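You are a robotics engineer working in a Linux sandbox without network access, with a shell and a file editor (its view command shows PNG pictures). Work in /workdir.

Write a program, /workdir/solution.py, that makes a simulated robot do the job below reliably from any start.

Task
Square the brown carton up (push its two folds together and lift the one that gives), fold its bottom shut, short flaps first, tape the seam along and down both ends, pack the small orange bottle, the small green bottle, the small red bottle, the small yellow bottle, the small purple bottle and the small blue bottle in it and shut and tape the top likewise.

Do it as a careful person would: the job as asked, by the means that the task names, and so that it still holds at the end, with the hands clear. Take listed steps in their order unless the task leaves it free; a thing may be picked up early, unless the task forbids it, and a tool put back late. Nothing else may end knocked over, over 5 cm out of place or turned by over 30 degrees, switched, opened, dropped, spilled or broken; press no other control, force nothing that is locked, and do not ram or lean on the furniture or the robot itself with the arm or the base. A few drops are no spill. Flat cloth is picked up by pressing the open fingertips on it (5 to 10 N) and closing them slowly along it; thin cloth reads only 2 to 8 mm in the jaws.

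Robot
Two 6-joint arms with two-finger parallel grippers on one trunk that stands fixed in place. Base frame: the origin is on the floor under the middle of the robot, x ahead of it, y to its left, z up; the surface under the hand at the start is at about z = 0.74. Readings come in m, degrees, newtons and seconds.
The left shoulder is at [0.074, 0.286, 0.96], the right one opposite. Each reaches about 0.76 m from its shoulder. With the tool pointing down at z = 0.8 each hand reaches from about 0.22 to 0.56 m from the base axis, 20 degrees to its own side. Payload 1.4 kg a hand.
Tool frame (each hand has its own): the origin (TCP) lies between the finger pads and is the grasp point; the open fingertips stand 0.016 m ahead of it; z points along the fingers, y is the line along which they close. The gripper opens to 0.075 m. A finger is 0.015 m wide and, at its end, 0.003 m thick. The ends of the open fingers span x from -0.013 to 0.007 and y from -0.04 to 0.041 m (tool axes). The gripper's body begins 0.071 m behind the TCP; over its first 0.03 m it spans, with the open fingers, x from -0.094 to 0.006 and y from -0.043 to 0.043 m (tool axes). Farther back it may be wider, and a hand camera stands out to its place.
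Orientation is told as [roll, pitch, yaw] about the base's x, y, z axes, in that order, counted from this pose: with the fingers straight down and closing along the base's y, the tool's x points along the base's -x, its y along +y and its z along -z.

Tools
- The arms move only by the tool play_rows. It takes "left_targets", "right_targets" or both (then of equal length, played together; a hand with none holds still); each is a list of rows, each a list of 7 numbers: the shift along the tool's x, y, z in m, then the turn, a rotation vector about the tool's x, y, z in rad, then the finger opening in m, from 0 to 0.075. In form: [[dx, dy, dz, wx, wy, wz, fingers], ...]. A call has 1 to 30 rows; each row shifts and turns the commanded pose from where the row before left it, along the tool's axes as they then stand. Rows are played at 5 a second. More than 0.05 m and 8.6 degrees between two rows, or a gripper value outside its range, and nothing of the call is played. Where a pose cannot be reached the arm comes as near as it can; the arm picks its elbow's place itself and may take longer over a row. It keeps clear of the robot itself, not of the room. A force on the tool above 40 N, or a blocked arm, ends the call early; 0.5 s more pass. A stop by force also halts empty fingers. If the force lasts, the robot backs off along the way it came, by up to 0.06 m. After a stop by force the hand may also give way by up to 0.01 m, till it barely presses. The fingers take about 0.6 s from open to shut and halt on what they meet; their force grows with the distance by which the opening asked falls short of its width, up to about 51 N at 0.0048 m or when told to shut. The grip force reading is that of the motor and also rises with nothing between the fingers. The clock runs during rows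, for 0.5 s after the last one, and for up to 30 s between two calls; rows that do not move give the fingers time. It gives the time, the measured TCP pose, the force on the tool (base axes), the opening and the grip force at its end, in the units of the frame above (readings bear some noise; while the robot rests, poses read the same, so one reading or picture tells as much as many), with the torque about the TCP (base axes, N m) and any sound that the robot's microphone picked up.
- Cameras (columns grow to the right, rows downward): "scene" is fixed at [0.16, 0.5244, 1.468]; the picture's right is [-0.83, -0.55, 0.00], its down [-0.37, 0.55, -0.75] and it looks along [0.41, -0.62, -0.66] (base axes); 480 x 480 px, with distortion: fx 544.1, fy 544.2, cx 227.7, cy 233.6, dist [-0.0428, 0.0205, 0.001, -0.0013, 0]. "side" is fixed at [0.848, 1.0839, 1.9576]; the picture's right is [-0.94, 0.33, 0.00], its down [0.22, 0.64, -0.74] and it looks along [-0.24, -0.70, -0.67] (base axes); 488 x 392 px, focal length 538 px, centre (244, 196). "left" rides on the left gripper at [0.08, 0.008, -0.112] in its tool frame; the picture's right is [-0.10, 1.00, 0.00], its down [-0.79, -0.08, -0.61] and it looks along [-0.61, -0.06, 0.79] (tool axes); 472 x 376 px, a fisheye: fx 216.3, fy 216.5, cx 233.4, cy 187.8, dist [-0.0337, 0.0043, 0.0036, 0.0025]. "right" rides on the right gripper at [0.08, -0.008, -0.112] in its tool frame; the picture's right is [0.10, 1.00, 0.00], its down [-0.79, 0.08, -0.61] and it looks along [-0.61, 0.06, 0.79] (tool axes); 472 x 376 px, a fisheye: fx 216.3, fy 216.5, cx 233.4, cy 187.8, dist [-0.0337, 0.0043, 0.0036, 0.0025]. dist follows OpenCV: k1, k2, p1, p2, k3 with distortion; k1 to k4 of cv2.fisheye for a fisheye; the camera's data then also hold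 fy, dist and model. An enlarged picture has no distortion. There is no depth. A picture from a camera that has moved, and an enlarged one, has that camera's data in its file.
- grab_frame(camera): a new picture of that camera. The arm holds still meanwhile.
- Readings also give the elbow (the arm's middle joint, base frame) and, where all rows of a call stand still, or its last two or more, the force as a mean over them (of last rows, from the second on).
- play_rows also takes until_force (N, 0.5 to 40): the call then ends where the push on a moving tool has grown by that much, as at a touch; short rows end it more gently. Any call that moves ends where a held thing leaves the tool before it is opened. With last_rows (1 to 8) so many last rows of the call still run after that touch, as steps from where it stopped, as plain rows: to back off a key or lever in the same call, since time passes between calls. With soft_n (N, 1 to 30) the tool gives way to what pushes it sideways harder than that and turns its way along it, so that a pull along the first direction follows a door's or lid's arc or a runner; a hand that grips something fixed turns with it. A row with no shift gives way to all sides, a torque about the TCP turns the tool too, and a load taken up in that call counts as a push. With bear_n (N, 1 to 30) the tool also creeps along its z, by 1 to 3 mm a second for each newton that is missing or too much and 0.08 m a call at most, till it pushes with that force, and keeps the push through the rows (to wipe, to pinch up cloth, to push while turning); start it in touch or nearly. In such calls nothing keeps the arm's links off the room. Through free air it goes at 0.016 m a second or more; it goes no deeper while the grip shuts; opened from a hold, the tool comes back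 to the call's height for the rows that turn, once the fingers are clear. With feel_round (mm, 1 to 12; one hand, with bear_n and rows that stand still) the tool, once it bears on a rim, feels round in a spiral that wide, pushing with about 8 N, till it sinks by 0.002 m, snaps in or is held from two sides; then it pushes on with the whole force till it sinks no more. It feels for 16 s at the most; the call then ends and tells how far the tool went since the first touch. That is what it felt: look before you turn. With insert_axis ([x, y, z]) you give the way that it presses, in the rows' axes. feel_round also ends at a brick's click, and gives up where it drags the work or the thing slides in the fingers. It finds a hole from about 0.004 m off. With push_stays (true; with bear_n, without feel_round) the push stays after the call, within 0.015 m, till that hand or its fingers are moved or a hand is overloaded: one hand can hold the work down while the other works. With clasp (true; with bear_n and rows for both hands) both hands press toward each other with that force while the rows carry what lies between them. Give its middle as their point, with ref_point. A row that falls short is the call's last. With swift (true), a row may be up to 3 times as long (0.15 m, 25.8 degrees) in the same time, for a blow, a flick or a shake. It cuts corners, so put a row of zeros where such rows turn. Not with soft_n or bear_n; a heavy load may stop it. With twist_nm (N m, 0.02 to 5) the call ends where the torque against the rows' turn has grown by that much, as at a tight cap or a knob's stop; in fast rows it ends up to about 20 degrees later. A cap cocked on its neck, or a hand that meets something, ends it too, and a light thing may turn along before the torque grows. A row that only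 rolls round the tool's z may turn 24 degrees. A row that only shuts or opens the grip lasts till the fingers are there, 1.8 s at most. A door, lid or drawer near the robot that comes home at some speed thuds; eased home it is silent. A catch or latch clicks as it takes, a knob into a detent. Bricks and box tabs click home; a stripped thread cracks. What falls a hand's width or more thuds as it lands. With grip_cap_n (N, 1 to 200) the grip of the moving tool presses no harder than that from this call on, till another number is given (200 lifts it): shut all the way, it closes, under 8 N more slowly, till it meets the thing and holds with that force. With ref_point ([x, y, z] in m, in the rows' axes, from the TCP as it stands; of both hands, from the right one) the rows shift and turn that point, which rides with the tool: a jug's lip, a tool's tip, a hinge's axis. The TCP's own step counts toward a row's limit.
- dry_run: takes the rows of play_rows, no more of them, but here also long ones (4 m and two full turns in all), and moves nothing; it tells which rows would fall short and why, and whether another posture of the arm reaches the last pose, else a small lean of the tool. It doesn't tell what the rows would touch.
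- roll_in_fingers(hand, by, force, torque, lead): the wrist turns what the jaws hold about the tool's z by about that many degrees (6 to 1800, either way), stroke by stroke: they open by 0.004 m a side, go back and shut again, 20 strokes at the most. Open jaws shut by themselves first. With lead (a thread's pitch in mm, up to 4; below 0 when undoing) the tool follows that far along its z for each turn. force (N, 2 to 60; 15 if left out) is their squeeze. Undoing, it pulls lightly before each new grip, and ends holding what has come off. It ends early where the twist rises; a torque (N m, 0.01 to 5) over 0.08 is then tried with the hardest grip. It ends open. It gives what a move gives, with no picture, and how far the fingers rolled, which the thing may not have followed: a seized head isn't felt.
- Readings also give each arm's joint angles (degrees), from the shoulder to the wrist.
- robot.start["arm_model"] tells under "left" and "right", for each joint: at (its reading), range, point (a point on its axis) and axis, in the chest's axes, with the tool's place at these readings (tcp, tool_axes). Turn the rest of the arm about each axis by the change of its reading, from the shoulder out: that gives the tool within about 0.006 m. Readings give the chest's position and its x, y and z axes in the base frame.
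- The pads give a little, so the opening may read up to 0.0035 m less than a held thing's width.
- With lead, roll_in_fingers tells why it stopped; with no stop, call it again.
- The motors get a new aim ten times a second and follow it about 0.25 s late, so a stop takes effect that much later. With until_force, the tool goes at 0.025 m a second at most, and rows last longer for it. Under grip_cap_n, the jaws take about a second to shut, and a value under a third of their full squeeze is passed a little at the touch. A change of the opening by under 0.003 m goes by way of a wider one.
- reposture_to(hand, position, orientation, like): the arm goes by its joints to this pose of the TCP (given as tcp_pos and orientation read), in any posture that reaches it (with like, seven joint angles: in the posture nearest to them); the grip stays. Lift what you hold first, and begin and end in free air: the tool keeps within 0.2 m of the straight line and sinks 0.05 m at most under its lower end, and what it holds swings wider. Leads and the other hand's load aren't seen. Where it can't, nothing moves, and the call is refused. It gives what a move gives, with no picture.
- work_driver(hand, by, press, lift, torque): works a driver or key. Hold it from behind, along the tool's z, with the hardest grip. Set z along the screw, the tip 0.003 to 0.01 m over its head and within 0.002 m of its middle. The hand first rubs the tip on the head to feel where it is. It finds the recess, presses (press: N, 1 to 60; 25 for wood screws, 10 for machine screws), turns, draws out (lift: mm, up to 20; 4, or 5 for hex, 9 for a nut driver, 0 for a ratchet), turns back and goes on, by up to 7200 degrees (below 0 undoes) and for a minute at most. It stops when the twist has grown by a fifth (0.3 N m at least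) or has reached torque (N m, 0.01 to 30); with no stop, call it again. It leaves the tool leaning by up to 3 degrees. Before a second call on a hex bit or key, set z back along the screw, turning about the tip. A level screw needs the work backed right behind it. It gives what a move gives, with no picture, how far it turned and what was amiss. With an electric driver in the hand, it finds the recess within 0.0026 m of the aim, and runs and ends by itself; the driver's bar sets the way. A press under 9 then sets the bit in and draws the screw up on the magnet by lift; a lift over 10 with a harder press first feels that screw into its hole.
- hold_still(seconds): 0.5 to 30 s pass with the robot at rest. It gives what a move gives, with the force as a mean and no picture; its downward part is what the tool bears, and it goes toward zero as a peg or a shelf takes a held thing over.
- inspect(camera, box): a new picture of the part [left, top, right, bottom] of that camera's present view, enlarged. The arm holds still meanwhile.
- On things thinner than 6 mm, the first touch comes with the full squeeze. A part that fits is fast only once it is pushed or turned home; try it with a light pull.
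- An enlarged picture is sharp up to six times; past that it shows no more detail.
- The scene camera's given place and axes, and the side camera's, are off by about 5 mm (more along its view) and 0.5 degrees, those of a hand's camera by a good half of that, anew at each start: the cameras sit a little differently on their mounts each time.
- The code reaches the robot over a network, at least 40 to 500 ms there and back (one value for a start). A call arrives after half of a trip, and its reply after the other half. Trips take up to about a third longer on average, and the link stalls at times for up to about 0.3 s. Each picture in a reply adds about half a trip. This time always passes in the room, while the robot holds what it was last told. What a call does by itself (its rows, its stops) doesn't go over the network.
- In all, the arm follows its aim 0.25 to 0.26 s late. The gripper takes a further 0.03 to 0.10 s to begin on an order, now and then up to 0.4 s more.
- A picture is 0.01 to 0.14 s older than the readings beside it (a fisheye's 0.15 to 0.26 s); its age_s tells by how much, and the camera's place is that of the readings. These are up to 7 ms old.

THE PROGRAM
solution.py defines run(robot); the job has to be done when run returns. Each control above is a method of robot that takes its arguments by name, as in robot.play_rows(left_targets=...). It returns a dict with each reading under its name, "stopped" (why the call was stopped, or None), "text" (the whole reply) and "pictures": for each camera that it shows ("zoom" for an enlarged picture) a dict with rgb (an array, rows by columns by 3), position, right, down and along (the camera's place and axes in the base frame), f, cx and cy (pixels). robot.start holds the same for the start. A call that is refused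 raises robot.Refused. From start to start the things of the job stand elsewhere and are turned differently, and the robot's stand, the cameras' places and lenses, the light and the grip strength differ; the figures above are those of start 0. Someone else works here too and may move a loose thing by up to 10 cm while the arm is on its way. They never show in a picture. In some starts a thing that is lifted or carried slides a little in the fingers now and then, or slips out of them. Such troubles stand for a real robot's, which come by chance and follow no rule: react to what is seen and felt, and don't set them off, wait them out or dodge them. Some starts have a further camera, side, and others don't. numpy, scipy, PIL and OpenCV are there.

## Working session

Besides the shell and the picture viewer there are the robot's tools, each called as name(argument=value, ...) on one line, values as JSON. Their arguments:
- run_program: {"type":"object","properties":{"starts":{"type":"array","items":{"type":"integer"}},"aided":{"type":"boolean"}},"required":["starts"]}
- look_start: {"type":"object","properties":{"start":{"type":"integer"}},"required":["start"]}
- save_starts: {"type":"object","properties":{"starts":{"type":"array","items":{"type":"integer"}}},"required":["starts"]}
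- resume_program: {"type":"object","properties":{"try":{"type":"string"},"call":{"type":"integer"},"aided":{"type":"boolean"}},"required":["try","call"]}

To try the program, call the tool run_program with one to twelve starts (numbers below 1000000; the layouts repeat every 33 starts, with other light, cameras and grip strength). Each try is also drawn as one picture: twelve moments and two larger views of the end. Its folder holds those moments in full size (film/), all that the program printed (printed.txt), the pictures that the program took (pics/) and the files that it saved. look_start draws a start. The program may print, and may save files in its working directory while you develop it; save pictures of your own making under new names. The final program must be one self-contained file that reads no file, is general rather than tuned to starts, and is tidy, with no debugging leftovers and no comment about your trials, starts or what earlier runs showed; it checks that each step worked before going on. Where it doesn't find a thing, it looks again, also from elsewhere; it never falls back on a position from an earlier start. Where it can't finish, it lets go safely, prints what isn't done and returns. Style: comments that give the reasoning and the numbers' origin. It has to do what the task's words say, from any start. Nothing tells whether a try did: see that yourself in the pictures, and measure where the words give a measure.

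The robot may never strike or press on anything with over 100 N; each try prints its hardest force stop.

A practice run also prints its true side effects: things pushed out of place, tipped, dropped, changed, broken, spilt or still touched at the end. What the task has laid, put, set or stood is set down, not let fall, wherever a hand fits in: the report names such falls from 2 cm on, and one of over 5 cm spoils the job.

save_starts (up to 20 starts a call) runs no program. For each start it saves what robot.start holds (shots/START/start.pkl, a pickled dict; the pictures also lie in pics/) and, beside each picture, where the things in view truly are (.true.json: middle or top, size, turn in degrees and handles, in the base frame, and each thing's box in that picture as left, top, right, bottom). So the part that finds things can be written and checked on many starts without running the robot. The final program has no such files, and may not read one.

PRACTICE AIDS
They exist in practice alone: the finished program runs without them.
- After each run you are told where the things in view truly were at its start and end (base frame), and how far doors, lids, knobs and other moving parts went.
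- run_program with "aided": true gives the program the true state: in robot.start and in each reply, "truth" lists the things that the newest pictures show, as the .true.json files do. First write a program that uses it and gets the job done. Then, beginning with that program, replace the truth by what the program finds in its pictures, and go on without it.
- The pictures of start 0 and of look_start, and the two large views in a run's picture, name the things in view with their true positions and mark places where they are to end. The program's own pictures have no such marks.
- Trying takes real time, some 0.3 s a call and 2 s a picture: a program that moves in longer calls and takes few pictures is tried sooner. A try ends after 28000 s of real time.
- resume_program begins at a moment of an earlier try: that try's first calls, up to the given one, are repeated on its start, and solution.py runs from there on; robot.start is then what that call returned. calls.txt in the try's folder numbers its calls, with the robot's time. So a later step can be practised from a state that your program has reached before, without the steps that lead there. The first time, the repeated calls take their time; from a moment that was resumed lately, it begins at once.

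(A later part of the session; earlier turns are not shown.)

```bash
cd /workdir; for f in e7 e8 e9 e11 e13 e14 e15; do echo "#### $f"; cat src/$f.py; done
```

```text
#### e7

def frame():
    c = TRUTH['brown carton']; return pose(vec(*c['centre'][:2], TABLE), rot(Z, c['yaw']))
def either(h, p, R):
    return max((R, R @ rot(Z, 180)), key=lambda R: margin(h, at(p, R)))
def open_up(robot, A, V=0):
    u, v = frame()[:3, 0], frame()[:3, 1]
    P = lambda a, b, z: apply(frame(), vec(a, b, z))
    RL = lambda l: rot(v, -l) @ axes(-Z, x=-v)
    RR = lambda l: rot(v, l) @ axes(-Z, x=-v)
    uu = 0.125
    hold = P(uu, 0.015, 0.01); RH = rot(u, 8) @ RR(30)
    R = rot(u, 28) @ rot(v, -15) @ axes(-Z, x=-u)
    A.play({'left': A.swing('left', at(P(uu, -0.135, 0.12), R), 0), 'right': A.swing('right', at(hold + 0.15 * Z + 0.05 * u, RH), 0)})
    A.both(at(P(uu, -0.133, 0.025), R), at(hold + 0.02 * Z, RH)); A.settle(*HANDS, within=0.003)
    A.both(at(P(uu, -0.133, 0), R), at(hold, RH), (-3 * Z, -6 * Z), speed=0.04); state(A, 'down')
    A.move('right', at(hold - 0.03 * v, RH), push=-4 * Z - 3 * v, speed=0.03); state(A, 'dragged')
    A.both(at(A.tip('left'), R), at(A.tip('right'), RH), (3 * v, -13 * Z - v), speed=0.03); state(A, 'in')
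    p0 = A.tip('left')
    for a in (10, 20, 35, 50, 70, 90, 105):
        out, nrm = -v * cosd(a) + Z * sind(a), v * sind(a) + Z * cosd(a)
        A.move('left', at(p0 + 0.055 * (out + v) + 0.006 * Z * sind(a), R), push=3 * nrm * min(1, a / 25) - 4 * out * cosd(a), speed=0.04); state(A, 'a%d' % a, ['left'])
    robot.grab_frame(camera='left')
    A.both(at(P(uu, -0.11, 0.07), R), at(A.tip('right'), RH)); state(A, 'off', [])
    A.both(at(P(0.055, -0.11, 0.07), R), at(hold + 0.12 * Z + 0.05 * u, RH)); state(A, 'later', [])
    if not MOCK and TRUTH['brown carton back bottom flap']['now'] > -50: return
    u, v = frame()[:3, 0], frame()[:3, 1]
    RP = rot(u, 25) @ rot(v, -25) @ axes(-Z, x=-u)
    RG = rot(v, 35) @ axes(-Z, x=u)
    A.both(at(P(0.055, -0.11, 0.07), RP), at(P(0.18, -0.066, 0.11), RG), grips=(0, 0.05))
    A.both(at(P(0.055, -0.082, 0.022), RP), at(P(0.16, -0.066, 0.035), RG), speed=0.08); A.settle('left'); state(A, 'pin?')
    A.move('left', at(P(0.055, -0.080, 0), RP), push=-13 * Z, speed=0.04); state(A, 'pin'); robot.grab_frame(camera='left')
    A.fingers('right', 0)
    p0 = A.tip('right')
    for a in (10, 20, 35, 50, 65, 75):
        out, nrm = u * cosd(a) + Z * sind(a), -u * sind(a) + Z * cosd(a)
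        f = 3.5 * nrm * min(1, a / 14)
        A.both(None, at(p0 + 0.11 * (out - u), RG), (-14 * Z - (f @ u) * u * 0.5, f), speed=0.04); state(A, 'w%d' % a)
    zoom(robot, 'side', P(0.05, 0, 0.05), 0.2)
    A.both(None, at(p0 + 0.11 * (u * cosd(60) + Z * sind(60) - u), RG), (-5 * Z, NONE), speed=0.06); A.fingers('right', 0.04); state(A, 'released')
    A.both(at(P(0.04, -0.15, 0.05), RP), shifted(A.goal['right'], 0.06 * Z + 0.05 * u))
    u, v = frame()[:3, 0], frame()[:3, 1]
    a0 = 60 if MOCK else TRUTH['brown carton left wall']['now']
    if a0 < 15: return
    C = frame()
    corner = lambda a: apply(C, vec(0.087 + 0.10 * cosd(a), 0, 0.10 * sind(a)))
    A.both([at(P(-0.06, -0.15, 0.08), RL(30)), at(P(-0.11, -0.08, 0.07), RL(38)), at(P(-0.10, 0, 0.025), RL(38))], at(corner(a0) + 0.05 * u + 0.05 * Z, RR(38)), grips=(0, 0))
    TL = at(P(-0.095, 0, 0), RL(38))
    A.both(TL, at(corner(a0) + 0.02 * u, RR(38)), (-3 * Z, NONE), speed=0.04)
    C = shifted(C, -0.009 * u)
    A.both(TL, at(corner(a0), RR(38)), (-3 * Z, -2 * u), speed=0.03); state(A, 'in')
    for a in np.linspace(a0, 104, 6)[1:]:
        d = u * (0.16 + 0.11 * cosd(a)) + Z * 0.11 * sind(a); f = d * 0.35 * min(1, (a - a0) / 14) / (0.0176 * sind(a))
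        A.both(TL, at(corner(a), RR(38)), ((f @ u) * u * 0.7 - 3 * Z, -f), speed=0.04); state(A, 'w%d' % a)
    zoom(robot, 'side', P(0.05, 0, 0.05), 0.2)
    A.both(TL, at(corner(88), RR(38)), speed=0.04)
    A.both(shifted(TL, -0.02 * u + 0.03 * Z), at(corner(90) + 0.03 * u, RR(38)), speed=0.06); state(A, 'free')
    return True

def run(robot):
    robot, A = begin(robot)
    open_up(robot, A, VAR)
    zoom(robot, 'side', frame()[:3, 3], 0.2)
#### e8

def frame():
    c = TRUTH['brown carton']; return pose(vec(*c['centre'][:2], TABLE), rot(Z, c['yaw']))
def run(robot):
    robot, A = begin(robot, (19, 27))
    F = frame(); u, v = F[:3, 0], F[:3, 1]
    P = lambda a, b, z: apply(F, vec(a, b, z))
    RG = lambda a: rot(u, np.interp(a, [38, 70, 115, 150], [25, 8, -5, 5])) @ rot(v, np.interp(a, [38, 80, 120, 176], [25, 48, 55, 35])) @ axes(-Z, x=u)
    e = lambda a: u * cosd(a) + Z * sind(a)
    p0 = P(0.04, -0.063, 0.005) + 0.11 * e(38); ref = apply(inv(A.goal['right']), p0)
    G = lambda a: at(p0 + 0.11 * (e(a) - e(38)), RG(a), ref)
    for a in (60, 80, 100, 115):
        f = 4 * e(a + 90)
        A.both(None, G(a), (-8 * Z - 2 * max(f[2], 0) * Z - (f @ u) * u * 0.5, f), speed=0.05); state(A, 'w%d' % a)
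    A.both(None, G(120), (-5 * Z, -7 * Z), speed=0.05); state(A, 'w')
    A.move('left', [shifted(A.read('left'), 0.012 * Z), shifted(A.goal['left'], 0.04 * Z - 0.04 * v - 0.02 * u), shifted(A.goal['left'], 0.2 * Z - 0.03 * v - 0.15 * u)]); state(A, 'out')
    for a in (135, 150, 165, 176):
        A.move('right', G(a), push=-0.55 / 0.11 / -cosd(a) * Z, speed=0.05); state(A, 'w%d' % a, ['right'])
    zoom(robot, 'side', P(0, 0, 0.05), 0.2)
    A.move('right', [G(a) for a in range(170, 85, -10)], speed=0.06); state(A, 'up', ['right'])
    A.fingers('right', 0.06); A.last = robot.hold_still(seconds=2); state(A, 'released', [])
    A.move('right', shifted(A.goal['right'], 0.06 * Z + 0.06 * u - 0.01 * v)); state(A, 'free', [])
    zoom(robot, 'side', P(0, 0, 0.05), 0.2)
#### e9

def frame():
    c = TRUTH['brown carton']; return pose(vec(*c['centre'][:2], TABLE), rot(Z, c['yaw']))
def rim():
    c = TRUTH['brown carton']; R = rot(Z, c['yaw']); return pose(c['centre'] + R @ vec(0, 0.0568, 0.063), R)
def onflap(K, n, a, along, rho=.04):
    n = vec(*n); h = .08 * n - .004 * Z if n[0] else .055 * n
    return apply(K, h + rho * (Z * cosd(a) - n * sind(a)) + .005 * (n * cosd(a) + Z * sind(a)) + along * (Y if n[0] else X))
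def flapforce(K, n, a):
    n = vec(*n); return -(3.5 if n[0] else 5.5) * np.clip(a / 15, 0, 1) * K[:3, :3] @ (n * cosd(a) + Z * sind(a))
def stand(robot, A):
    F = frame(); u, v = F[:3, 0], F[:3, 1]
    H = lambda b: at(vec(.082 + .027 * sind(b), -.059 - .027 * cosd(b), .075), rot(Z, b) @ rot(X, 65) @ axes(-Z, x=-Y))
    A.solids = lying(F, 90, 53); A.travel('left', at(vec(0.3, 0.42, 0.95), DOWN))
    R = tool(20, -20, 45); D = lambda a: at(apply(F, vec(0.02, -0.063 - 0.04 * cosd(a) + 0.004 * sind(a), 0.116 + 0.04 * sind(a) + 0.004 * cosd(a))), R)
    A.travel('right', shifted(D(70), 0.02 * Z), 0)
    A.play({'right': [(D(a), 0, -4 * np.clip((50 - a) / 25, 0, 1) * Z) for a in range(64, -22, -7)]}); state(A, 'flat', ['right'])
    A.move('right', D(30)); state(A, 'flat', [])
    A.solids = lying(F, 90, 0); F = frame()
    A.travel('right', shifted(F @ H(10), -0.05 * v + 0.02 * Z), 0.06)
    A.move('right', F @ H(10), speed=0.08); A.settle('right'); A.fingers('right', 0); state(A, 'grip', ['right'])
    M0 = F @ pose(0.0585 * Z); hold = inv(M0) @ F @ H(10)
    rows = []
    for s in np.linspace(0, 1, 10):
        a = 88 * s
        rows.append(pose(vec(*(M0[:2, 3] * (1 - s) + s * vec(0.40, 0.09)), TABLE + 0.012 + 0.0585 * cosd(a) + 0.118 * sind(a)), rot(Z, atan2d(u[1], u[0]) * (1 - s) - 130 * s) @ rot(X, -a)) @ hold)
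    A.move('right', rows); state(A, 'up', ['right'])
    A.move('right', shifted(rows[-1], -0.012 * Z), speed=0.04); state(A, 'down', ['right'])
    A.fingers('right', 0.05); A.move('right', A.goal['right'] @ pose(-0.06 * Z)); A.move('right', at(vec(0.35, -0.1, 0.97), tool(40, -40, 45)))
    zoom(robot, 'side', vec(0.42, 0.09, 0.85), 0.2); A.fingers('right', 0); state(A, 'stood', [])
def shut(robot, A, K):
    u, v = K[:3, 0], K[:3, 1]; W = K[:3, :3] @ rot(Z, 130)
    RL = K[:3, :3] @ rot(X, 28) @ axes(-Z, x=-Y); R1 = W @ tool(42, -48, 55); R2 = W @ tool(19, -46, -10)
    L = lambda a, rho=0.042: at(onflap(K, -X, a, -0.004, rho) + 0.04 * u - 0.002 * u * sind(a), RL)
    R = lambda a: at(onflap(K, X, a, 0.028, 0.034), R1)
    A.solids = standing(K)
    A.travel('left', shifted(L(0, 0.02), -0.012 * u + 0.055 * Z), OPEN); A.travel('right', shifted(R(0), 0.02 * u), 0)
    A.move('left', shifted(L(0, 0.02), -0.012 * u)); A.both(L(0, 0.02), shifted(R(0), 0.003 * u)); A.settle(*HANDS); state(A, 'ready')
    for aa in (np.arange(0, 45, 5), np.arange(45, 96, 5)):
        A.play({'left': [(L(0, 0.02), OPEN, -(flapforce(K, X, a) @ u) * u * 0.7) for a in aa], 'right': [(R(a), 0, flapforce(K, X, a)) for a in aa]}); state(A, 'short1')
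    A.move('left', [shifted(L(0, 0.025), -0.008 * u), shifted(L(0), -0.008 * u)]); A.settle('left')
    for aa in (np.arange(0, 45, 5), np.arange(45, 96, 5)):
        A.play({'left': [(L(a), OPEN, flapforce(K, -X, a)) for a in aa], 'right': [(R(95), 0, -5 * Z - (flapforce(K, -X, a) @ u) * u * 0.5) for a in aa]}); state(A, 'short2')
    zoom(robot, 'side', K[:3, 3], 0.2); robot.grab_frame(camera='right')
    B = lambda a: at(onflap(K, Y, a, 0.036), R2)
    A.both(None, [shifted(R(95), 0.02 * Z), at(apply(K, vec(0.11, 0.03, 0.04)), R1)], (-7 * Z, NONE))
    A.solids = standing(K, (90, 90)); A.travel('right', shifted(B(0), 0.015 * v)); A.settle('right'); state(A, 'round')
    aa = np.arange(0, 46, 5)
    A.play({'left': [(L(95), OPEN, -7 * Z - flapforce(K, Y, a) @ v * v * 0.5) for a in aa], 'right': [(B(a), 0, flapforce(K, Y, a)) for a in aa]}); state(A, 'far')
    zoom(robot, 'side', K[:3, 3], 0.2); robot.grab_frame(camera='right')
    A.move('right', push=-8 * Z - 2 * v); A.move('left', L(95) @ pose(-0.09 * Z), speed=0.08); state(A, 'out')
    A.play({'right': [(B(a), 0, -7 * Z) for a in range(50, 96, 8)]}); state(A, 'far90')
    N = lambda a: at(onflap(K, -Y, a, -0.025), K[:3, :3] @ rot(Y, -25) @ rot(X, 30) @ axes(-Z, x=-Y))
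    A.solids = standing(K, (90, 90), (0, 90)); A.travel('left', shifted(N(0), -0.015 * v), 0); A.settle('left')
    for aa in (np.arange(0, 45, 5), np.arange(45, 96, 5)):
        A.play({'left': [(N(a), 0, flapforce(K, -Y, a)) for a in aa], 'right': [(B(92), 0, -14 * Z - (flapforce(K, -Y, a) @ v) * v * 0.5) for a in aa]}); state(A, 'near')
    zoom(robot, 'side', K[:3, 3], 0.2); robot.hold_still(seconds=5)
    A.both([N(70), N(45), shifted(N(30), 0.03 * Z)], [B(70), B(45), shifted(B(30), 0.03 * Z)], speed=0.05); state(A, 'free')
    A.travel('left', at(vec(0.3, 0.42, 0.95), DOWN)); zoom(robot, 'side', K[:3, 3], 0.2); A.fingers('left', OPEN); state(A, 'end', [])
def straighten(robot, A, K):
    H = lambda a, rho=0.028: K @ pose(vec(0.035, 0.055, 0), rot(X, a)) @ at(vec(0, 0.002, rho), rot(Y, 42) @ axes(-Z, x=X))
    A.solids = standing(K, (0, 0), (0, -53)); A.travel('right', H(-45) @ pose(-0.05 * Z), 0.06)
    A.move('right', H(-45), speed=0.08); A.settle('right'); A.fingers('right', 0); state(A, 'g', ['right'])
    A.move('right', [H(a) for a in range(-38, 16, 7)], push=-3 * Z); state(A, 'straight', ['right'])
    A.move('right', H(0)); A.fingers('right', 0.05); A.move('right', H(0) @ pose(-0.06 * Z)); robot.grab_frame(camera='side'); A.fingers('right', 0); state(A, 'off', [])
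def run(robot):
    robot, A = begin(robot, (23, 56))
    try:
        straighten(robot, A, rim())
        shut(robot, A, rim())
    except Trouble: zoom(robot, 'side', vec(0.42, 0.09, 0.9), 0.2)
#### e11

def onflap(K, n, a, along, rho=.04):
    n = vec(*n); h = .08 * n - .004 * Z if n[0] else .055 * n
    return apply(K, h + rho * (Z * cosd(a) - n * sind(a)) + .0035 * (n * cosd(a) + Z * sind(a)) + along * (Y if n[0] else X))
def flapnormal(K, n, a): return K[:3, :3] @ (n * cosd(a) + Z * sind(a))
def flapforce(K, n, a, rho=0.04):
    return -(0.19 if n[0] else 0.27) / rho * np.clip(0.3 + a / 20, 0, 1) * flapnormal(K, n, a)
def touch(p, R, normal, y=0.0):
    """The pose in which the fingertip's foremost corner is at p on a face."""
    return at(p, R, TIP + vec(-0.005 * np.tanh(4 * normal @ R[:, 0]), y, 0))
def level(f): return f * vec(1, 1, 0)
def endwall(S, s):
    """The rim as it would be if the carton were squared about one end wall."""
    return turned(S.rim, apply(S.rim, s * LONG * X), Z, S.angles[0] - 90)
def shut(robot, A, S):
    RL = rot(X, 28) @ axes(-Z, x=-Y); R1 = lambda a: tool(58 - a / 8, -22 + a / 20, 108); R2 = tool(0, -52, -40)
    G = at(vec(-0.082, -0.004, 0.016), RL)
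    A.travel('left', endwall(S, -1) @ G @ pose(-0.08 * Z), 0.06); S.look('scene', 'left')
    T = endwall(S, -1) @ G
    A.move('left', [T @ pose(-0.06 * Z), T], speed=0.08); A.fingers('left', 0); state(A, 'held', ['left'])
    K = pose(vec(0.41, 0.09, 0.921), rot(Z, -160)); u, v = K[:3, 0], K[:3, 1]
    A.move('left', [shifted(T, 0.01 * Z), shifted(K @ G, 0.01 * Z), K @ G], speed=0.06); state(A, 'placed', ['left'])
    S.rim = K @ G @ inv(T) @ S.rim; A.solids = S.solids()
    R = lambda a: touch(onflap(blend(endwall(S, 1), endwall(S, -1), min(a / 50, 1)), X, a, 0.026, 0.038), R1(a), flapnormal(K, X, a), -0.0385)
    A.travel('right', shifted(R(0), 0.04 * u), OPEN); S.look('scene', 'right')
    a = S.angles[1]; A.move('right', [shifted(R(a), 0.025 * u), shifted(R(a), 0.006 * u)], speed=0.06); A.settle('right'); state(A, 'ready'); A.both(None, R(a), (1.5 * u, -1.5 * u)); T = A.goal['left']
    for aa in np.arange(5, 101, 5).reshape(4, -1):
        aa = np.minimum(aa, 92)
        A.follow({'left': [(T, 0, -level(flapforce(K, X, a, 0.038))) for a in aa], 'right': [(R(a), OPEN, flapforce(K, X, a, 0.038)) for a in aa]}, *HANDS); state(A, 'short1')
        if not MOCK and (skew() < 70 or TRUTH['brown carton right bottom flap']['now'] < aa[-1] - 30): raise Trouble
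    A.trim['left'] = NONE; S.rim = endwall(S, -1); S.angles[:2] = 90
    L = lambda a, rho=0.043: at(onflap(S.rim, -X, a, -0.005, rho) + 0.0375 * u + 0.0025 * Z, S.rim[:3, :3] @ RL)
    A.follow({'left': [(T, OPEN, NONE)] * 3, 'right': A.path('right', push=A.push['right'])}, 'right')
    A.move('left', shifted(L(0), -0.018 * u), speed=0.08); S.look('left', shift=0.7, turn=4); state(A, 'ready2'); T = A.goal['right']
    A.move('left', shifted(L(0), -0.006 * u), speed=0.06); A.settle('left'); state(A, 'ready2'); A.both(L(0), None, (2 * u, A.push['right'] - 1.5 * u)); state(A, 'ready2')
    for aa in np.arange(5, 101, 5).reshape(4, -1):
        aa = np.minimum(aa, 93)
        A.follow({'left': [(L(a), OPEN, flapforce(K, -X, a) - 1.5 * cosd(a) * Z) for a in aa], 'right': [(T, OPEN, flapforce(K, X, 90, 0.038) - 0.8 * level(flapforce(K, -X, a))) for a in aa]}, *HANDS); state(A, 'short2')
        if not MOCK and (skew() < 70 or TRUTH['brown carton left bottom flap']['now'] < aa[-1] - 30): raise Trouble
    zoom(robot, 'side', K[:3, 3], 0.2); S.angles[2] = 90; T = A.goal['left']
    if not MOCK and min(TRUTH['brown carton %s bottom flap' % h]['now'] for h in HANDS) < 70: return
    B = lambda a: touch(onflap(S.rim, Y, a, 0.0, 0.04), R2, flapnormal(K, Y, a))
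    A.trim['right'] = NONE
    A.follow({'left': A.path('left', push=-7 * Z), 'right': A.path('right', [shifted(A.goal['right'], d) for d in (0.01 * Z + 0.008 * u, 0.025 * Z + 0.07 * u)])}, 'left')
    A.follow({'left': A.path('left', push=-7 * Z)}, 'left')
    A.solids = S.solids(); A.travel('right', shifted(B(0), 0.04 * v)); S.look('right', shift=0.7, turn=4); a = S.angles[3]; A.move('right', [shifted(B(a), 0.025 * v), shifted(B(a), 0.006 * v)], speed=0.06); A.settle('right'); state(A, 'round'); A.move('right', B(a), push=-2 * v); T = A.goal['left']
    for aa in np.arange(3, 46, 3).reshape(3, -1):
        A.follow({'left': [(T, OPEN, -7 * Z - 0.9 * level(flapforce(K, Y, a))) for a in aa], 'right': [(B(a), 0, flapforce(K, Y, a)) for a in aa]}, *HANDS); state(A, 'far')
    zoom(robot, 'side', K[:3, 3], 0.2)
    if not MOCK and TRUTH['brown carton back bottom flap']['now'] < 30: return
    A.trim['left'] = NONE
    A.both(None, None, (-6 * Z, -6 * Z - 1.5 * v)); A.move('left', T @ pose(-0.09 * Z), speed=0.08); state(A, 'out')
    A.play({'right': [(B(a), 0, -6 * Z - 2 * v * cosd(a)) for a in range(50, 91, 8)]}); A.trim['right'] = NONE; A.move('right', push=-12 * Z); state(A, 'far90')
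    RN = K[:3, :3] @ rot(X, 55) @ axes(-Z, x=-Y); S.angles[3] = 90
    N = lambda a: touch(onflap(S.rim, -Y, a, -0.012), RN, flapnormal(K, -Y, a))
    A.solids = S.solids(); A.travel('left', shifted(N(0), -0.04 * v), 0); S.look('left', shift=1, turn=4); a = S.angles[4]; A.move('left', [shifted(N(a), -0.025 * v), shifted(N(a), -0.006 * v)], speed=0.06); A.settle('left'); A.move('left', N(a), push=2 * v); T = A.goal['right']
    for aa in np.arange(5, 91, 5).reshape(3, -1):
        A.follow({'left': [(N(a), 0, flapforce(K, -Y, a)) for a in aa], 'right': [(T, 0, -12 * Z - 0.6 * level(flapforce(K, -Y, a))) for a in aa]}, 'left'); state(A, 'near')
    zoom(robot, 'side', K[:3, 3], 0.2); robot.hold_still(seconds=3)
    A.trim['left'] = NONE
    A.both([N(70), N(45), shifted(N(30), 0.03 * Z)], [B(70), B(45), shifted(B(30), 0.03 * Z)], speed=0.05); state(A, 'free')
    S.angles[3:5] = 50; A.solids = S.solids()
    A.travel('left', at(vec(0.3, 0.42, 0.95), DOWN)); S.look('scene', 'right'); A.fingers('left', OPEN); state(A, 'end', [])
def run(robot):
    robot, A = begin(robot, (26, 68)); S = robot.S
    try:
        A.fingers('left', 0.06); S.rim = rim(); S.angles[0] = 80; A.solids = S.solids()
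        shut(robot, A, S)
    except Trouble: zoom(robot, 'side', vec(0.42, 0.09, 0.9), 0.2)
#### e13

def onflap(K, n, a, along, rho=.04):
    n = vec(*n); h = .08 * n - .004 * Z if n[0] else .055 * n
    return apply(K, h + rho * (Z * cosd(a) - n * sind(a)) + .0035 * (n * cosd(a) + Z * sind(a)) + along * (Y if n[0] else X))
def flapnormal(K, n, a): return K[:3, :3] @ (n * cosd(a) + Z * sind(a))
def flapforce(K, n, a, rho=0.04):
    return -(0.19 if n[0] else 0.27) / rho * np.clip(0.3 + a / 20, 0, 1) * flapnormal(K, n, a)
def touch(p, R, normal, y=0.0):
    """The pose in which the fingertip's foremost corner is at p on a face."""
    return at(p, R, TIP + vec(-0.005 * np.tanh(4 * normal @ R[:, 0]), y, 0))
def level(f): return f * vec(1, 1, 0)
def endwall(S, s):
    """The rim as it would be if the carton were squared about one end wall."""
    return turned(S.rim, apply(S.rim, s * LONG * X), Z, S.angles[0] - 90)
def shut(robot, A, S):
    RL = rot(X, 28) @ axes(-Z, x=-Y); R1 = lambda a: tool(58 - a / 8, -22 + a / 20, 108); R2 = tool(0, -52, -40)
    G = at(vec(-0.082, -0.004, 0.016), RL)
    K = pose(vec(0.41, 0.09, 0.921), rot(Z, -160)); u, v = K[:3, 0], K[:3, 1]
    R = lambda a: touch(onflap(blend(endwall(S, 1), endwall(S, -1), min(a / 50, 1)), X, a, 0.026, 0.038), R1(a), flapnormal(K, X, a), -0.0385)
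    T = A.goal['left']
    A.trim['left'] = NONE; S.rim = endwall(S, -1); S.angles[:2] = 90
    L = lambda a, rho=0.043: at(onflap(S.rim, -X, a, -0.005, rho) + 0.0375 * u + 0.0025 * Z, S.rim[:3, :3] @ RL)
    A.follow({'left': [(T, OPEN, NONE)] * 3, 'right': A.path('right', push=A.push['right'])}, 'right')
    A.move('left', shifted(L(0), -0.018 * u), speed=0.08); S.look('left', shift=0.7, turn=4); state(A, 'ready2'); T = A.goal['right']
    A.move('left', shifted(L(0), -0.006 * u), speed=0.06); A.settle('left'); state(A, 'ready2'); A.both(L(0), None, (2 * u, A.push['right'] - 1.5 * u)); state(A, 'ready2')
    for aa in np.arange(5, 101, 5).reshape(4, -1):
        aa = np.minimum(aa, 93)
        A.follow({'left': [(L(a), OPEN, flapforce(K, -X, a) - 1.5 * cosd(a) * Z) for a in aa], 'right': [(T, OPEN, flapforce(K, X, 90, 0.038) - 0.8 * level(flapforce(K, -X, a))) for a in aa]}, *HANDS); state(A, 'short2')
        if not MOCK and (skew() < 70 or TRUTH['brown carton left bottom flap']['now'] < aa[-1] - 30): raise Trouble
    zoom(robot, 'side', K[:3, 3], 0.2); S.angles[2] = 90; T = A.goal['left']
    if not MOCK and min(TRUTH['brown carton %s bottom flap' % h]['now'] for h in HANDS) < 70: return
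    B = lambda a: touch(onflap(S.rim, Y, a, 0.0, 0.04), R2, flapnormal(K, Y, a))
    A.trim['right'] = NONE
    A.follow({'left': A.path('left', push=-7 * Z), 'right': A.path('right', [shifted(A.goal['right'], d) for d in (0.01 * Z + 0.008 * u, 0.025 * Z + 0.07 * u)])}, 'left')
    A.follow({'left': A.path('left', push=-7 * Z)}, 'left')
    A.solids = S.solids(); A.travel('right', shifted(B(0), 0.04 * v)); S.look('right', shift=0.7, turn=4); a = S.angles[3]; A.move('right', [shifted(B(a), 0.025 * v), shifted(B(a), 0.006 * v)], speed=0.06); A.settle('right'); state(A, 'round'); A.move('right', B(a), push=-2 * v); T = A.goal['left']
    for aa in np.arange(3, 46, 3).reshape(3, -1):
        A.follow({'left': [(T, OPEN, -7 * Z - 0.9 * level(flapforce(K, Y, a))) for a in aa], 'right': [(B(a), 0, flapforce(K, Y, a)) for a in aa]}, *HANDS); state(A, 'far')
    zoom(robot, 'side', K[:3, 3], 0.2)
    if not MOCK and TRUTH['brown carton back bottom flap']['now'] < 30: return
    A.trim['left'] = NONE
    A.both(None, None, (-6 * Z, -6 * Z - 1.5 * v)); A.move('left', T @ pose(-0.09 * Z), speed=0.08); state(A, 'out')
    A.play({'right': [(B(a), 0, -6 * Z - 2 * v * cosd(a)) for a in range(50, 91, 8)]}); A.trim['right'] = NONE; A.move('right', push=-12 * Z); state(A, 'far90')
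    RN = K[:3, :3] @ rot(X, 55) @ axes(-Z, x=-Y); S.angles[3] = 90
    N = lambda a: touch(onflap(S.rim, -Y, a, -0.012), RN, flapnormal(K, -Y, a))
    A.solids = S.solids(); A.travel('left', shifted(N(0), -0.04 * v), 0); S.look('left', shift=1, turn=4); a = S.angles[4]; A.move('left', [shifted(N(a), -0.025 * v), shifted(N(a), -0.006 * v)], speed=0.06); A.settle('left'); A.move('left', N(a), push=2 * v); T = A.goal['right']
    for aa in np.arange(5, 91, 5).reshape(3, -1):
        A.follow({'left': [(N(a), 0, flapforce(K, -Y, a)) for a in aa], 'right': [(T, 0, -12 * Z - 0.6 * level(flapforce(K, -Y, a))) for a in aa]}, 'left'); state(A, 'near')
    zoom(robot, 'side', K[:3, 3], 0.2); robot.hold_still(seconds=3)
    A.trim['left'] = NONE
    A.both([N(70), N(45), shifted(N(30), 0.03 * Z)], [B(70), B(45), shifted(B(30), 0.03 * Z)], speed=0.05); state(A, 'free')
    S.angles[3:5] = 50; A.solids = S.solids()
    A.travel('left', at(vec(0.3, 0.42, 0.95), DOWN)); S.look('scene', 'right'); A.fingers('left', OPEN); state(A, 'end', [])
def run(robot):
    robot, A = begin(robot, (31, 86)); S = robot.S
    try:
        A.fingers('left', 0); A.solids = S.solids()
        shut(robot, A, S)
    except Trouble: zoom(robot, 'side', vec(0.42, 0.09, 0.9), 0.2)
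#### e14

def run(robot):
    robot, A = begin(robot, (34, 153)); S = robot.S
    try:
        G = pose(vec(0.565, 0.363, 0.769), rot(Z, 2))
        G2 = at(apply(G, ROLL) + vec(-0.02, 0.008, 0), rot(Z, 63), ROLL)
        Q = lambda: S.rim @ pose(NONE, rot(Z, 180))
        side = lambda s, a, y, rho, off=0.0: vec(s, y * (WIDE - rho * sind(a) + (CARD + off) * cosd(a)), rho * cosd(a) + (CARD + off) * sind(a))
        force = lambda a, y, f: Q()[:3, :3] @ vec(0, -y * 0.5 * cosd(a), -1) * f
        W = 0.072
        L = lambda a, off=0.0: Q() @ at(side(-0.058, a, 1, 0.043, off), rot(X, -33) @ rot(Y, -20) @ rot(Z, -90) @ DOWN, TIP + 0.002 * X)
        R = lambda a, off=0.0: Q() @ at(side(0.06, a, -1, 0.036, off), rot(Z, 55) @ rot(Y, -36) @ DOWN, TIP + vec(0.004, -W / 2 - 0.001, 0))
        aR, aL = S.angles[3:5]
        A.both(L(aL, 0.008), shifted(R(aR, 0.012), 0.02 * Z), grips=(0, W), speed=0.05); A.settle('left')
        A.move('left', L(aL), push=force(aL, 1, 2)); state(A, 'touch')
        for ss in np.linspace(0.1, 1.1, 9).reshape(3, 3):
            A.follow({'left': [(L(a), 0, force(a, 1, min(9, 2 + (a - aL) / 2.5))) for a in np.interp(ss, (0, 1), (aL, 90))]}, 'left'); state(A, 'press', ['left'])
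        S.angles[4] = 90; S.look('right', shift=0.7, turn=4); aR = S.angles[3]
        A.move('right', R(aR, 0.008), speed=0.05); A.settle('right'); A.move('right', R(aR), push=force(aR, -1, 2))
        for ss in np.linspace(0.1, 1.1, 9).reshape(3, 3):
            A.follow({'right': [(R(a), W, force(a, -1, min(10, 2 + (a - aR) / 2.5))) for a in np.interp(ss, (0, 1), (aR, 90))]}, 'right'); state(A, 'press', ['right'])
        A.trim['left'] = NONE; A.trim['right'] = NONE
        A.both(shifted(L(90), 0.03 * Z), None, (NONE, -17 * Z), speed=0.03); state(A, 'held'); zoom(robot, 'side', S.rim[:3, 3], 0.15)
        if not MOCK and min(TRUTH['brown carton %s bottom flap' % h]['now'] for h in ('front', 'back')) < 75: return
        S.angles[3:5] = 90; A.solids = S.solids() + gun_solids(G2)
        A.travel('left', shifted(G2 @ WORK_GRIP, 0.08 * Z), 0.055); G3 = true_gun(robot); print(G2[:3, 3])
        take_gun(A, G2 if MOCK else G3, WORK_GRIP); A.solids = S.solids()
        A.point['left'] = apply(inv(WORK_GRIP), ROLLER)
        U = lambda s, z, lean, y=0.0: Q() @ upright(s, z, lean, y) @ WORK_GRIP
        A.travel('left', U(-0.13, -0.05, -5)); A.settle('left'); state(A, 'before')
        zoom(robot, 'scene', apply(Q(), -0.06 * X), 0.15); zoom(robot, 'side', apply(Q(), -0.06 * X), 0.2); robot.grab_frame(camera='left'); robot.grab_frame(camera='right'); A.fingers('left', 0); state(A, 'end')
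    except Trouble: zoom(robot, 'side', vec(0.42, 0.09, 0.9), 0.3)
#### e15

def run(robot):
    robot, A = begin(robot, (41, 249)); S = robot.S
    try:
        S.rim = rim(); A.solids = S.solids() + bottles()
        Q = lambda: S.rim @ pose(NONE, rot(Z, 180)); e = Q()[:3, 0]
        U = lambda s, z, lean, y=0.0: Q() @ upright(s, z, lean, y) @ WORK_GRIP
        where = lambda: apply(inv(Q()), A.tip('left'))
        A.move('right', A.goal['right'] @ pose(-0.04 * Z), speed=0.05)
        A.travel('left', pose(vec(0.5, 0.36, 0.85), rot(Z, 80)) @ WORK_GRIP)
        A.travel('right', viewpoint(A, 'right', apply(Q(), vec(0.085, 0, -0.04)), e), OPEN); robot.grab_frame(camera='right')
        zoom(robot, 'scene', Q()[:3, 3], 0.12); zoom(robot, 'side', Q()[:3, 3], 0.12)
        R = Q() @ at(vec(0.05, -0.03, 0.0035), rot(Z, 55) @ rot(Y, -35) @ DOWN)
        A.travel('right', shifted(R, 0.03 * Z), 0); A.move('right', R, push=-16 * Z, speed=0.03); state(A, 'holder')
        A.travel('left', U(-0.125, -0.05, -15)); A.move('left', U(-0.103, -0.05, -15), speed=0.04); A.settle('left')
        for f, z in ((5, -0.05), (5, -0.04), (8, -0.04), (8, -0.02), (8, -0.002)):
            A.both(U(-0.0955, z, -15), None, (f * e, -16 * Z - 0.6 * f * e), speed=0.02); state(A, 'wall %s' % where().round(3), ['left'])
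        s0 = where()[0]
        for z in np.arange(0.003, 0.04, 0.005):
            A.both(U(-0.0955, z, -15), None, (3 * e, -14 * Z - e), speed=0.03); state(A, 'up %s' % where().round(3), ['left'])
            if where()[0] > s0 + 0.01: break
        A.move('left', U(-0.065, 0.018, -15), push=-8 * Z, speed=0.02); state(A, 'top', ['left'])
        A.move('left', U(-0.03, 0.018, -15), push=-8 * Z, speed=0.02); state(A, 'top', ['left'])
        for z in (0.05, 0.08, 0.11):
            A.move('left', U(-0.03, z, -15), speed=0.04); state(A, 'lift', ['left'])
        zoom(robot, 'scene', Q()[:3, 3], 0.15)
        A.move('right', A.goal['right'] @ pose(-0.04 * Z), speed=0.05)
        A.travel('left', pose(vec(0.5, 0.36, 0.85), rot(Z, 80)) @ WORK_GRIP)
        A.travel('right', viewpoint(A, 'right', apply(Q(), vec(-0.085, 0, -0.04)), -e), OPEN); robot.grab_frame(camera='right')
        zoom(robot, 'scene', Q()[:3, 3], 0.12); A.fingers('left', 0); state(A, 'end')
    except Trouble: zoom(robot, 'side', vec(0.42, 0.09, 0.9), 0.3)
```

```bash
cd /workdir; cat tools/an.py tools/vis.py tools/mock.py tools/mk tools/last tools/show tools/looks tools/tr.py; ls runs/042_start26 runs/042_start26/pics | head -50
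```

```text
import sys,pickle,glob,json,os
sys.path.insert(0,'/workdir/src'); sys.path.insert(0,'/workdir/tools')
from base import *
from cam import load
np.set_printoptions(precision=3,suppress=True,linewidth=200)
def log(d):
    f=open(d+'/log.pkl','rb'); L=[]
    while True:
        try: L.append(pickle.load(f))
        except EOFError: return L
def rd(r,h): return pose(r[h+'_tcp_pos'],Rotation.from_euler('xyz',r[h+'_orientation'],degrees=True).as_matrix()@DOWN)
def jq(r,h): return np.delete(r[h+'_joint angles'],2)
def scatter(sets,out,cols=3,w=480,h=300):
    ims=[]
    for title,series in sets:
        im=np.full((h,w,3),255,np.uint8); xs=np.concatenate([s[0] for s in series]); ys=np.concatenate([s[1] for s in series])
        x0,x1,y0,y1=xs.min(),xs.max(),ys.min(),ys.max()
        f=lambda x,y:(int(10+(x-x0)/(x1-x0+1e-12)*(w-20)),int(h-10-(y-y0)/(y1-y0+1e-12)*(h-35)))
        cv2.line(im,f(x0,0),f(x1,0),(200,200,200)); cv2.line(im,f(0,y0),f(0,y1),(200,200,200))
        for s,c in zip(series,[(0,0,255),(255,0,0),(0,150,0),(0,0,0),(0,150,255),(200,0,200)]*9):
            for x,y in zip(*s): cv2.circle(im,f(x,y),2,c,-1)
        cv2.putText(im,'%s x[%.3g,%.3g] y[%.3g,%.3g]'%(title,x0,x1,y0,y1),(5,15),0,0.5,(0,0,0),1); cv2.rectangle(im,(0,0),(w-1,h-1),0); ims.append(im)
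    while len(ims)%cols: ims.append(ims[0]*0)
    cv2.imwrite(out,np.vstack([np.hstack(ims[i:i+cols]) for i in range(0,len(ims),cols)]))
def things(n):
    T={}
    for f in glob.glob('/workdir/shots/%d/pics/*.true.json'%n):
        for t in json.load(open(f))['things']: T[t['name']]=t
    return T
from an import *
exec(open('/workdir/src/see.py').read())
def truemodel(T,stand=True):
    c=T['brown carton']; R=rot(Z,c['yaw']); w=[180-v['now'] if 'back' in n else v['now'] for n,v in T.items() if 'wall' in n][-1]
    f=lambda e:[T.get('brown carton %s %s flap'%(n,e),{'now':0})['now'] for n in ('right','left','back','front')]
    return pose(c['centre']+R@vec(.055*cosd(w),.0018+.055*sind(w),.0625),R),w,f('bottom'),f('top')
def shots(d):
    """(camera, truth after, log entry before) for each picture that the program took"""
    d=glob.glob('/workdir/runs/%03d_*'%d)[0] if isinstance(d,int) else '/workdir/runs/'+d
    L=log(d); P=[p for p in sorted(glob.glob(d+'/pics/*.png'),key=lambda p:int(os.path.basename(p).split('_')[0])) if '/000_' not in p]; out=[]
    for i,l in enumerate(L):
        if l['name'] in ('grab_frame','inspect'):
            T=dict(l['truth']); 
            for t in l['reply'].get('truth',[]): T.pop(t['name'],None); T[t['name']]=t
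            c=load(P[len(out)]); c['name']=os.path.basename(P[len(out)])[:-4]; out.append((c,T,([k for k in L[:i] if k['name']=='play_rows'] or [None])[-1]))
    return out
def draw(im,cam,solids,col,k=1):
    s=np.linspace(-1,1,9); o=np.ones(9)
    for T,h in solids:
        P=np.vstack([np.c_[s,-o,o],np.c_[o,-o,-s],np.c_[-s,-o,-o],np.c_[-o,-o,s]])*h
        cv2.polylines(im,[((project(cam,apply(T,P))*k-.5)*16).astype(np.int32)],True,col,1,cv2.LINE_AA,4)
def big(cam,k=2): return cv2.resize(cam['rgb'][:,:,::-1],None,fx=k,fy=k,interpolation=cv2.INTER_CUBIC)
def sheet(ims,cols,out='/workdir/v/a.png'):
    h=max(i.shape[0] for i in ims); w=max(i.shape[1] for i in ims)
    ims=[np.pad(i,((0,h-i.shape[0]),(0,w-i.shape[1]),(0,0))) for i in ims]
    while len(ims)%cols: ims.append(ims[0]*0)
    cv2.imwrite(out,np.vstack([np.hstack(ims[i:i+cols]) for i in range(0,len(ims),cols)]))
PARTS={'brown carton':(0,0),'brown carton back wall':(.11,0),'brown carton left wall':(-.025,0),'brown carton right wall':(.135,0)}
for e,s in (('bottom',-1),('top',1)):
    for n,u,v in (('front',0,.0903),('back',.11,.0903),('left',-.025,.0868),('right',.135,.0868)): PARTS['brown carton %s %s flap'%(n,e)]=(u,s*v)
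def flat(n):
    T=things(n); a=np.array([complex(*PARTS[k]) for k in T if k in PARTS]); b=np.array([complex(*T[k]['centre'][:2]) for k in T if k in PARTS])
    r=((b-b.mean())*np.conj(a-a.mean())).sum(); r/=abs(r); o=b.mean()-r*a.mean()
    return pose(vec(o.real,o.imag,TABLE),rot(Z,np.degrees(np.angle(r))))
def start(n): return pickle.load(open('/workdir/shots/%d/start.pkl'%n,'rb'))
"""kinematic stand-in for smoke tests: mock.py start [start...]"""
import sys,pickle,runpy,json,glob,io,contextlib
from an import *
class Robot:
    class Refused(Exception): pass
    def __init__(s,n):
        s.start=pickle.load(open('/workdir/shots/%d/start.pkl'%(n%33),'rb')); s.T={h:rd(s.start,h) for h in HANDS}; s.w={h:.075 for h in HANDS}; s.t=0; s.n=0
    def reply(s):
        s.n+=1; r=dict(time_s=s.t,stopped=None,text='',pictures=s.start['pictures'])
        for h in HANDS:
            r.update({h+'_tcp_pos':s.T[h][:3,3],h+'_orientation':Rotation.from_matrix(s.T[h][:3,:3]@DOWN).as_euler('xyz',degrees=True),h+'_ft_force':[0,0,0],h+'_moment':[0,0,0],h+'_grip_width':s.w[h],h+'_grip_force':0,h+'_joint angles':np.insert(ik(h,s.T[h]),2,0)})
        return r
    def play_rows(s,**k):
        hs=[h for h in HANDS if h+'_targets' in k]; n=len(k[hs[0]+'_targets']); assert 1<=n<=30; worst=1; low=9
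        for i in range(n):
            for h in hs:
                r=np.array(k[h+'_targets'][i]); assert np.linalg.norm(r[:3])<=.05 and np.degrees(np.linalg.norm(r[3:6]))<=8.6 and 0<=r[6]<=.075,r
                s.T[h]=s.T[h]@pose(r[:3],Rotation.from_rotvec(r[3:6]).as_matrix()); s.w[h]=r[6]
            (a,ra),(b,rb)=[body(h,s.T[h],s.w[h]) for h in HANDS]
            worst=min(worst,(np.linalg.norm(a[:,None]-b,axis=2)-ra[:,None]-rb).min())
        if worst<.008: print('   call %d after %s: arms %.0f mm apart'%(s.n+1,vars(s).get('tag'),worst*1000))
        s.t+=n*.2+.8; return s.reply()
    def __getattr__(s,name):
        def f(**k):
            r=s.reply(); r['pictures']=dict(r['pictures'],zoom=r['pictures']['scene']); return r
        return f
if __name__=='__main__':
    for n in map(int,sys.argv[1:]):
        g={}; exec(compile(open('/workdir/solution.py').read(),'solution.py','exec'),g); g['STARTNO']=n; g['VAR']=n//33%4; g['state']=lambda A,tag='',*a,**k:setattr(r,'tag',tag); g['MOCK']=True; Ar=g['Arms']; Ar.read=(lambda f: lambda s,h: s.goal[h] if h in s.goal else f(s,h))(Ar.read)
        os.chdir('/tmp'); r=Robot(n); b0=g.get('begin')
        def begin(robot,resume=None):
            R,A=b0(robot,resume); r.T=dict(A.cmd); r.w=dict(A.grip); A.last=r.reply(); r.n=R.n; return R,A
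        g['begin']=begin; g['run'](r); print('mock',n,'ok %.0f s %d calls'%(r.t,r.n))
#!/bin/bash
# mk file... : concatenate src files into solution.py
cd /workdir/src; cat "$@" > ../solution.py; python3 -m py_compile ../solution.py
#!/bin/bash
ls -d /workdir/runs/*/ | sort -V | tail -${1:-1}
#!/bin/bash
# show N [cols] [width] [rundir]: last N pictures of the last run -> v/a.png
d=${4:-$(/workdir/tools/last 1)}; python3 /workdir/tools/mont.py /workdir/v/a.png ${2:-3} ${3:-440} $(ls $d/pics/*.png | tail -$1)
#!/bin/bash
# looks N [cols] [width] [rundir]: last N overlays (and last zoom) of the last run -> v/a.png
d=${4:-$(/workdir/tools/last 1)}; python3 /workdir/tools/mont.py /workdir/v/a.png ${2:-4} ${3:-380} $(ls $d/L*.png | tail -$1) $(ls $d/pics/*zoom.png 2>/dev/null | tail -1)
"""tr.py run first last: per-call trace"""
from an import *
for l in log(glob.glob('../runs/%03d_*'%int(sys.argv[1]))[0] if sys.argv[1].isdigit() else '../runs/'+sys.argv[1]):
    r=l['reply']; t={x['name']:x for x in r.get('truth',[])}
    if int(sys.argv[2])<=l['n']<=int(sys.argv[3]) and 'left_tcp_pos' in r:
        c=t.get(sys.argv[5] if len(sys.argv)>5 else 'brown carton',{})
        print(l['n'],r['time_s'],c.get('centre'),c.get('yaw'),c.get('tilt'),*['%s%.0f'%(''.join(a[0] for a in n.split()[2:4]),v['now']) for n,v in t.items() if 'flap' in n and abs(v['now'])>2],*['| %s %s w%.0f'%(apply(rd(r,h),TIP),r[h+'_ft_force'],1000*r[h+'_grip_width']) for h in HANDS if len(sys.argv)<5 or h[0] in sys.argv[4]])
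runs/042_start26:
calls.txt
film
film.png
log.pkl
out.txt
pics
printed.txt
solution.py

runs/042_start26/pics:
321_right.json
321_right.png
322_scene.json
322_scene.png
323_zoom.json
323_zoom.png
324_side.json
324_side.png
325_zoom.json
325_zoom.png
335_zoom.json
335_zoom.png
```

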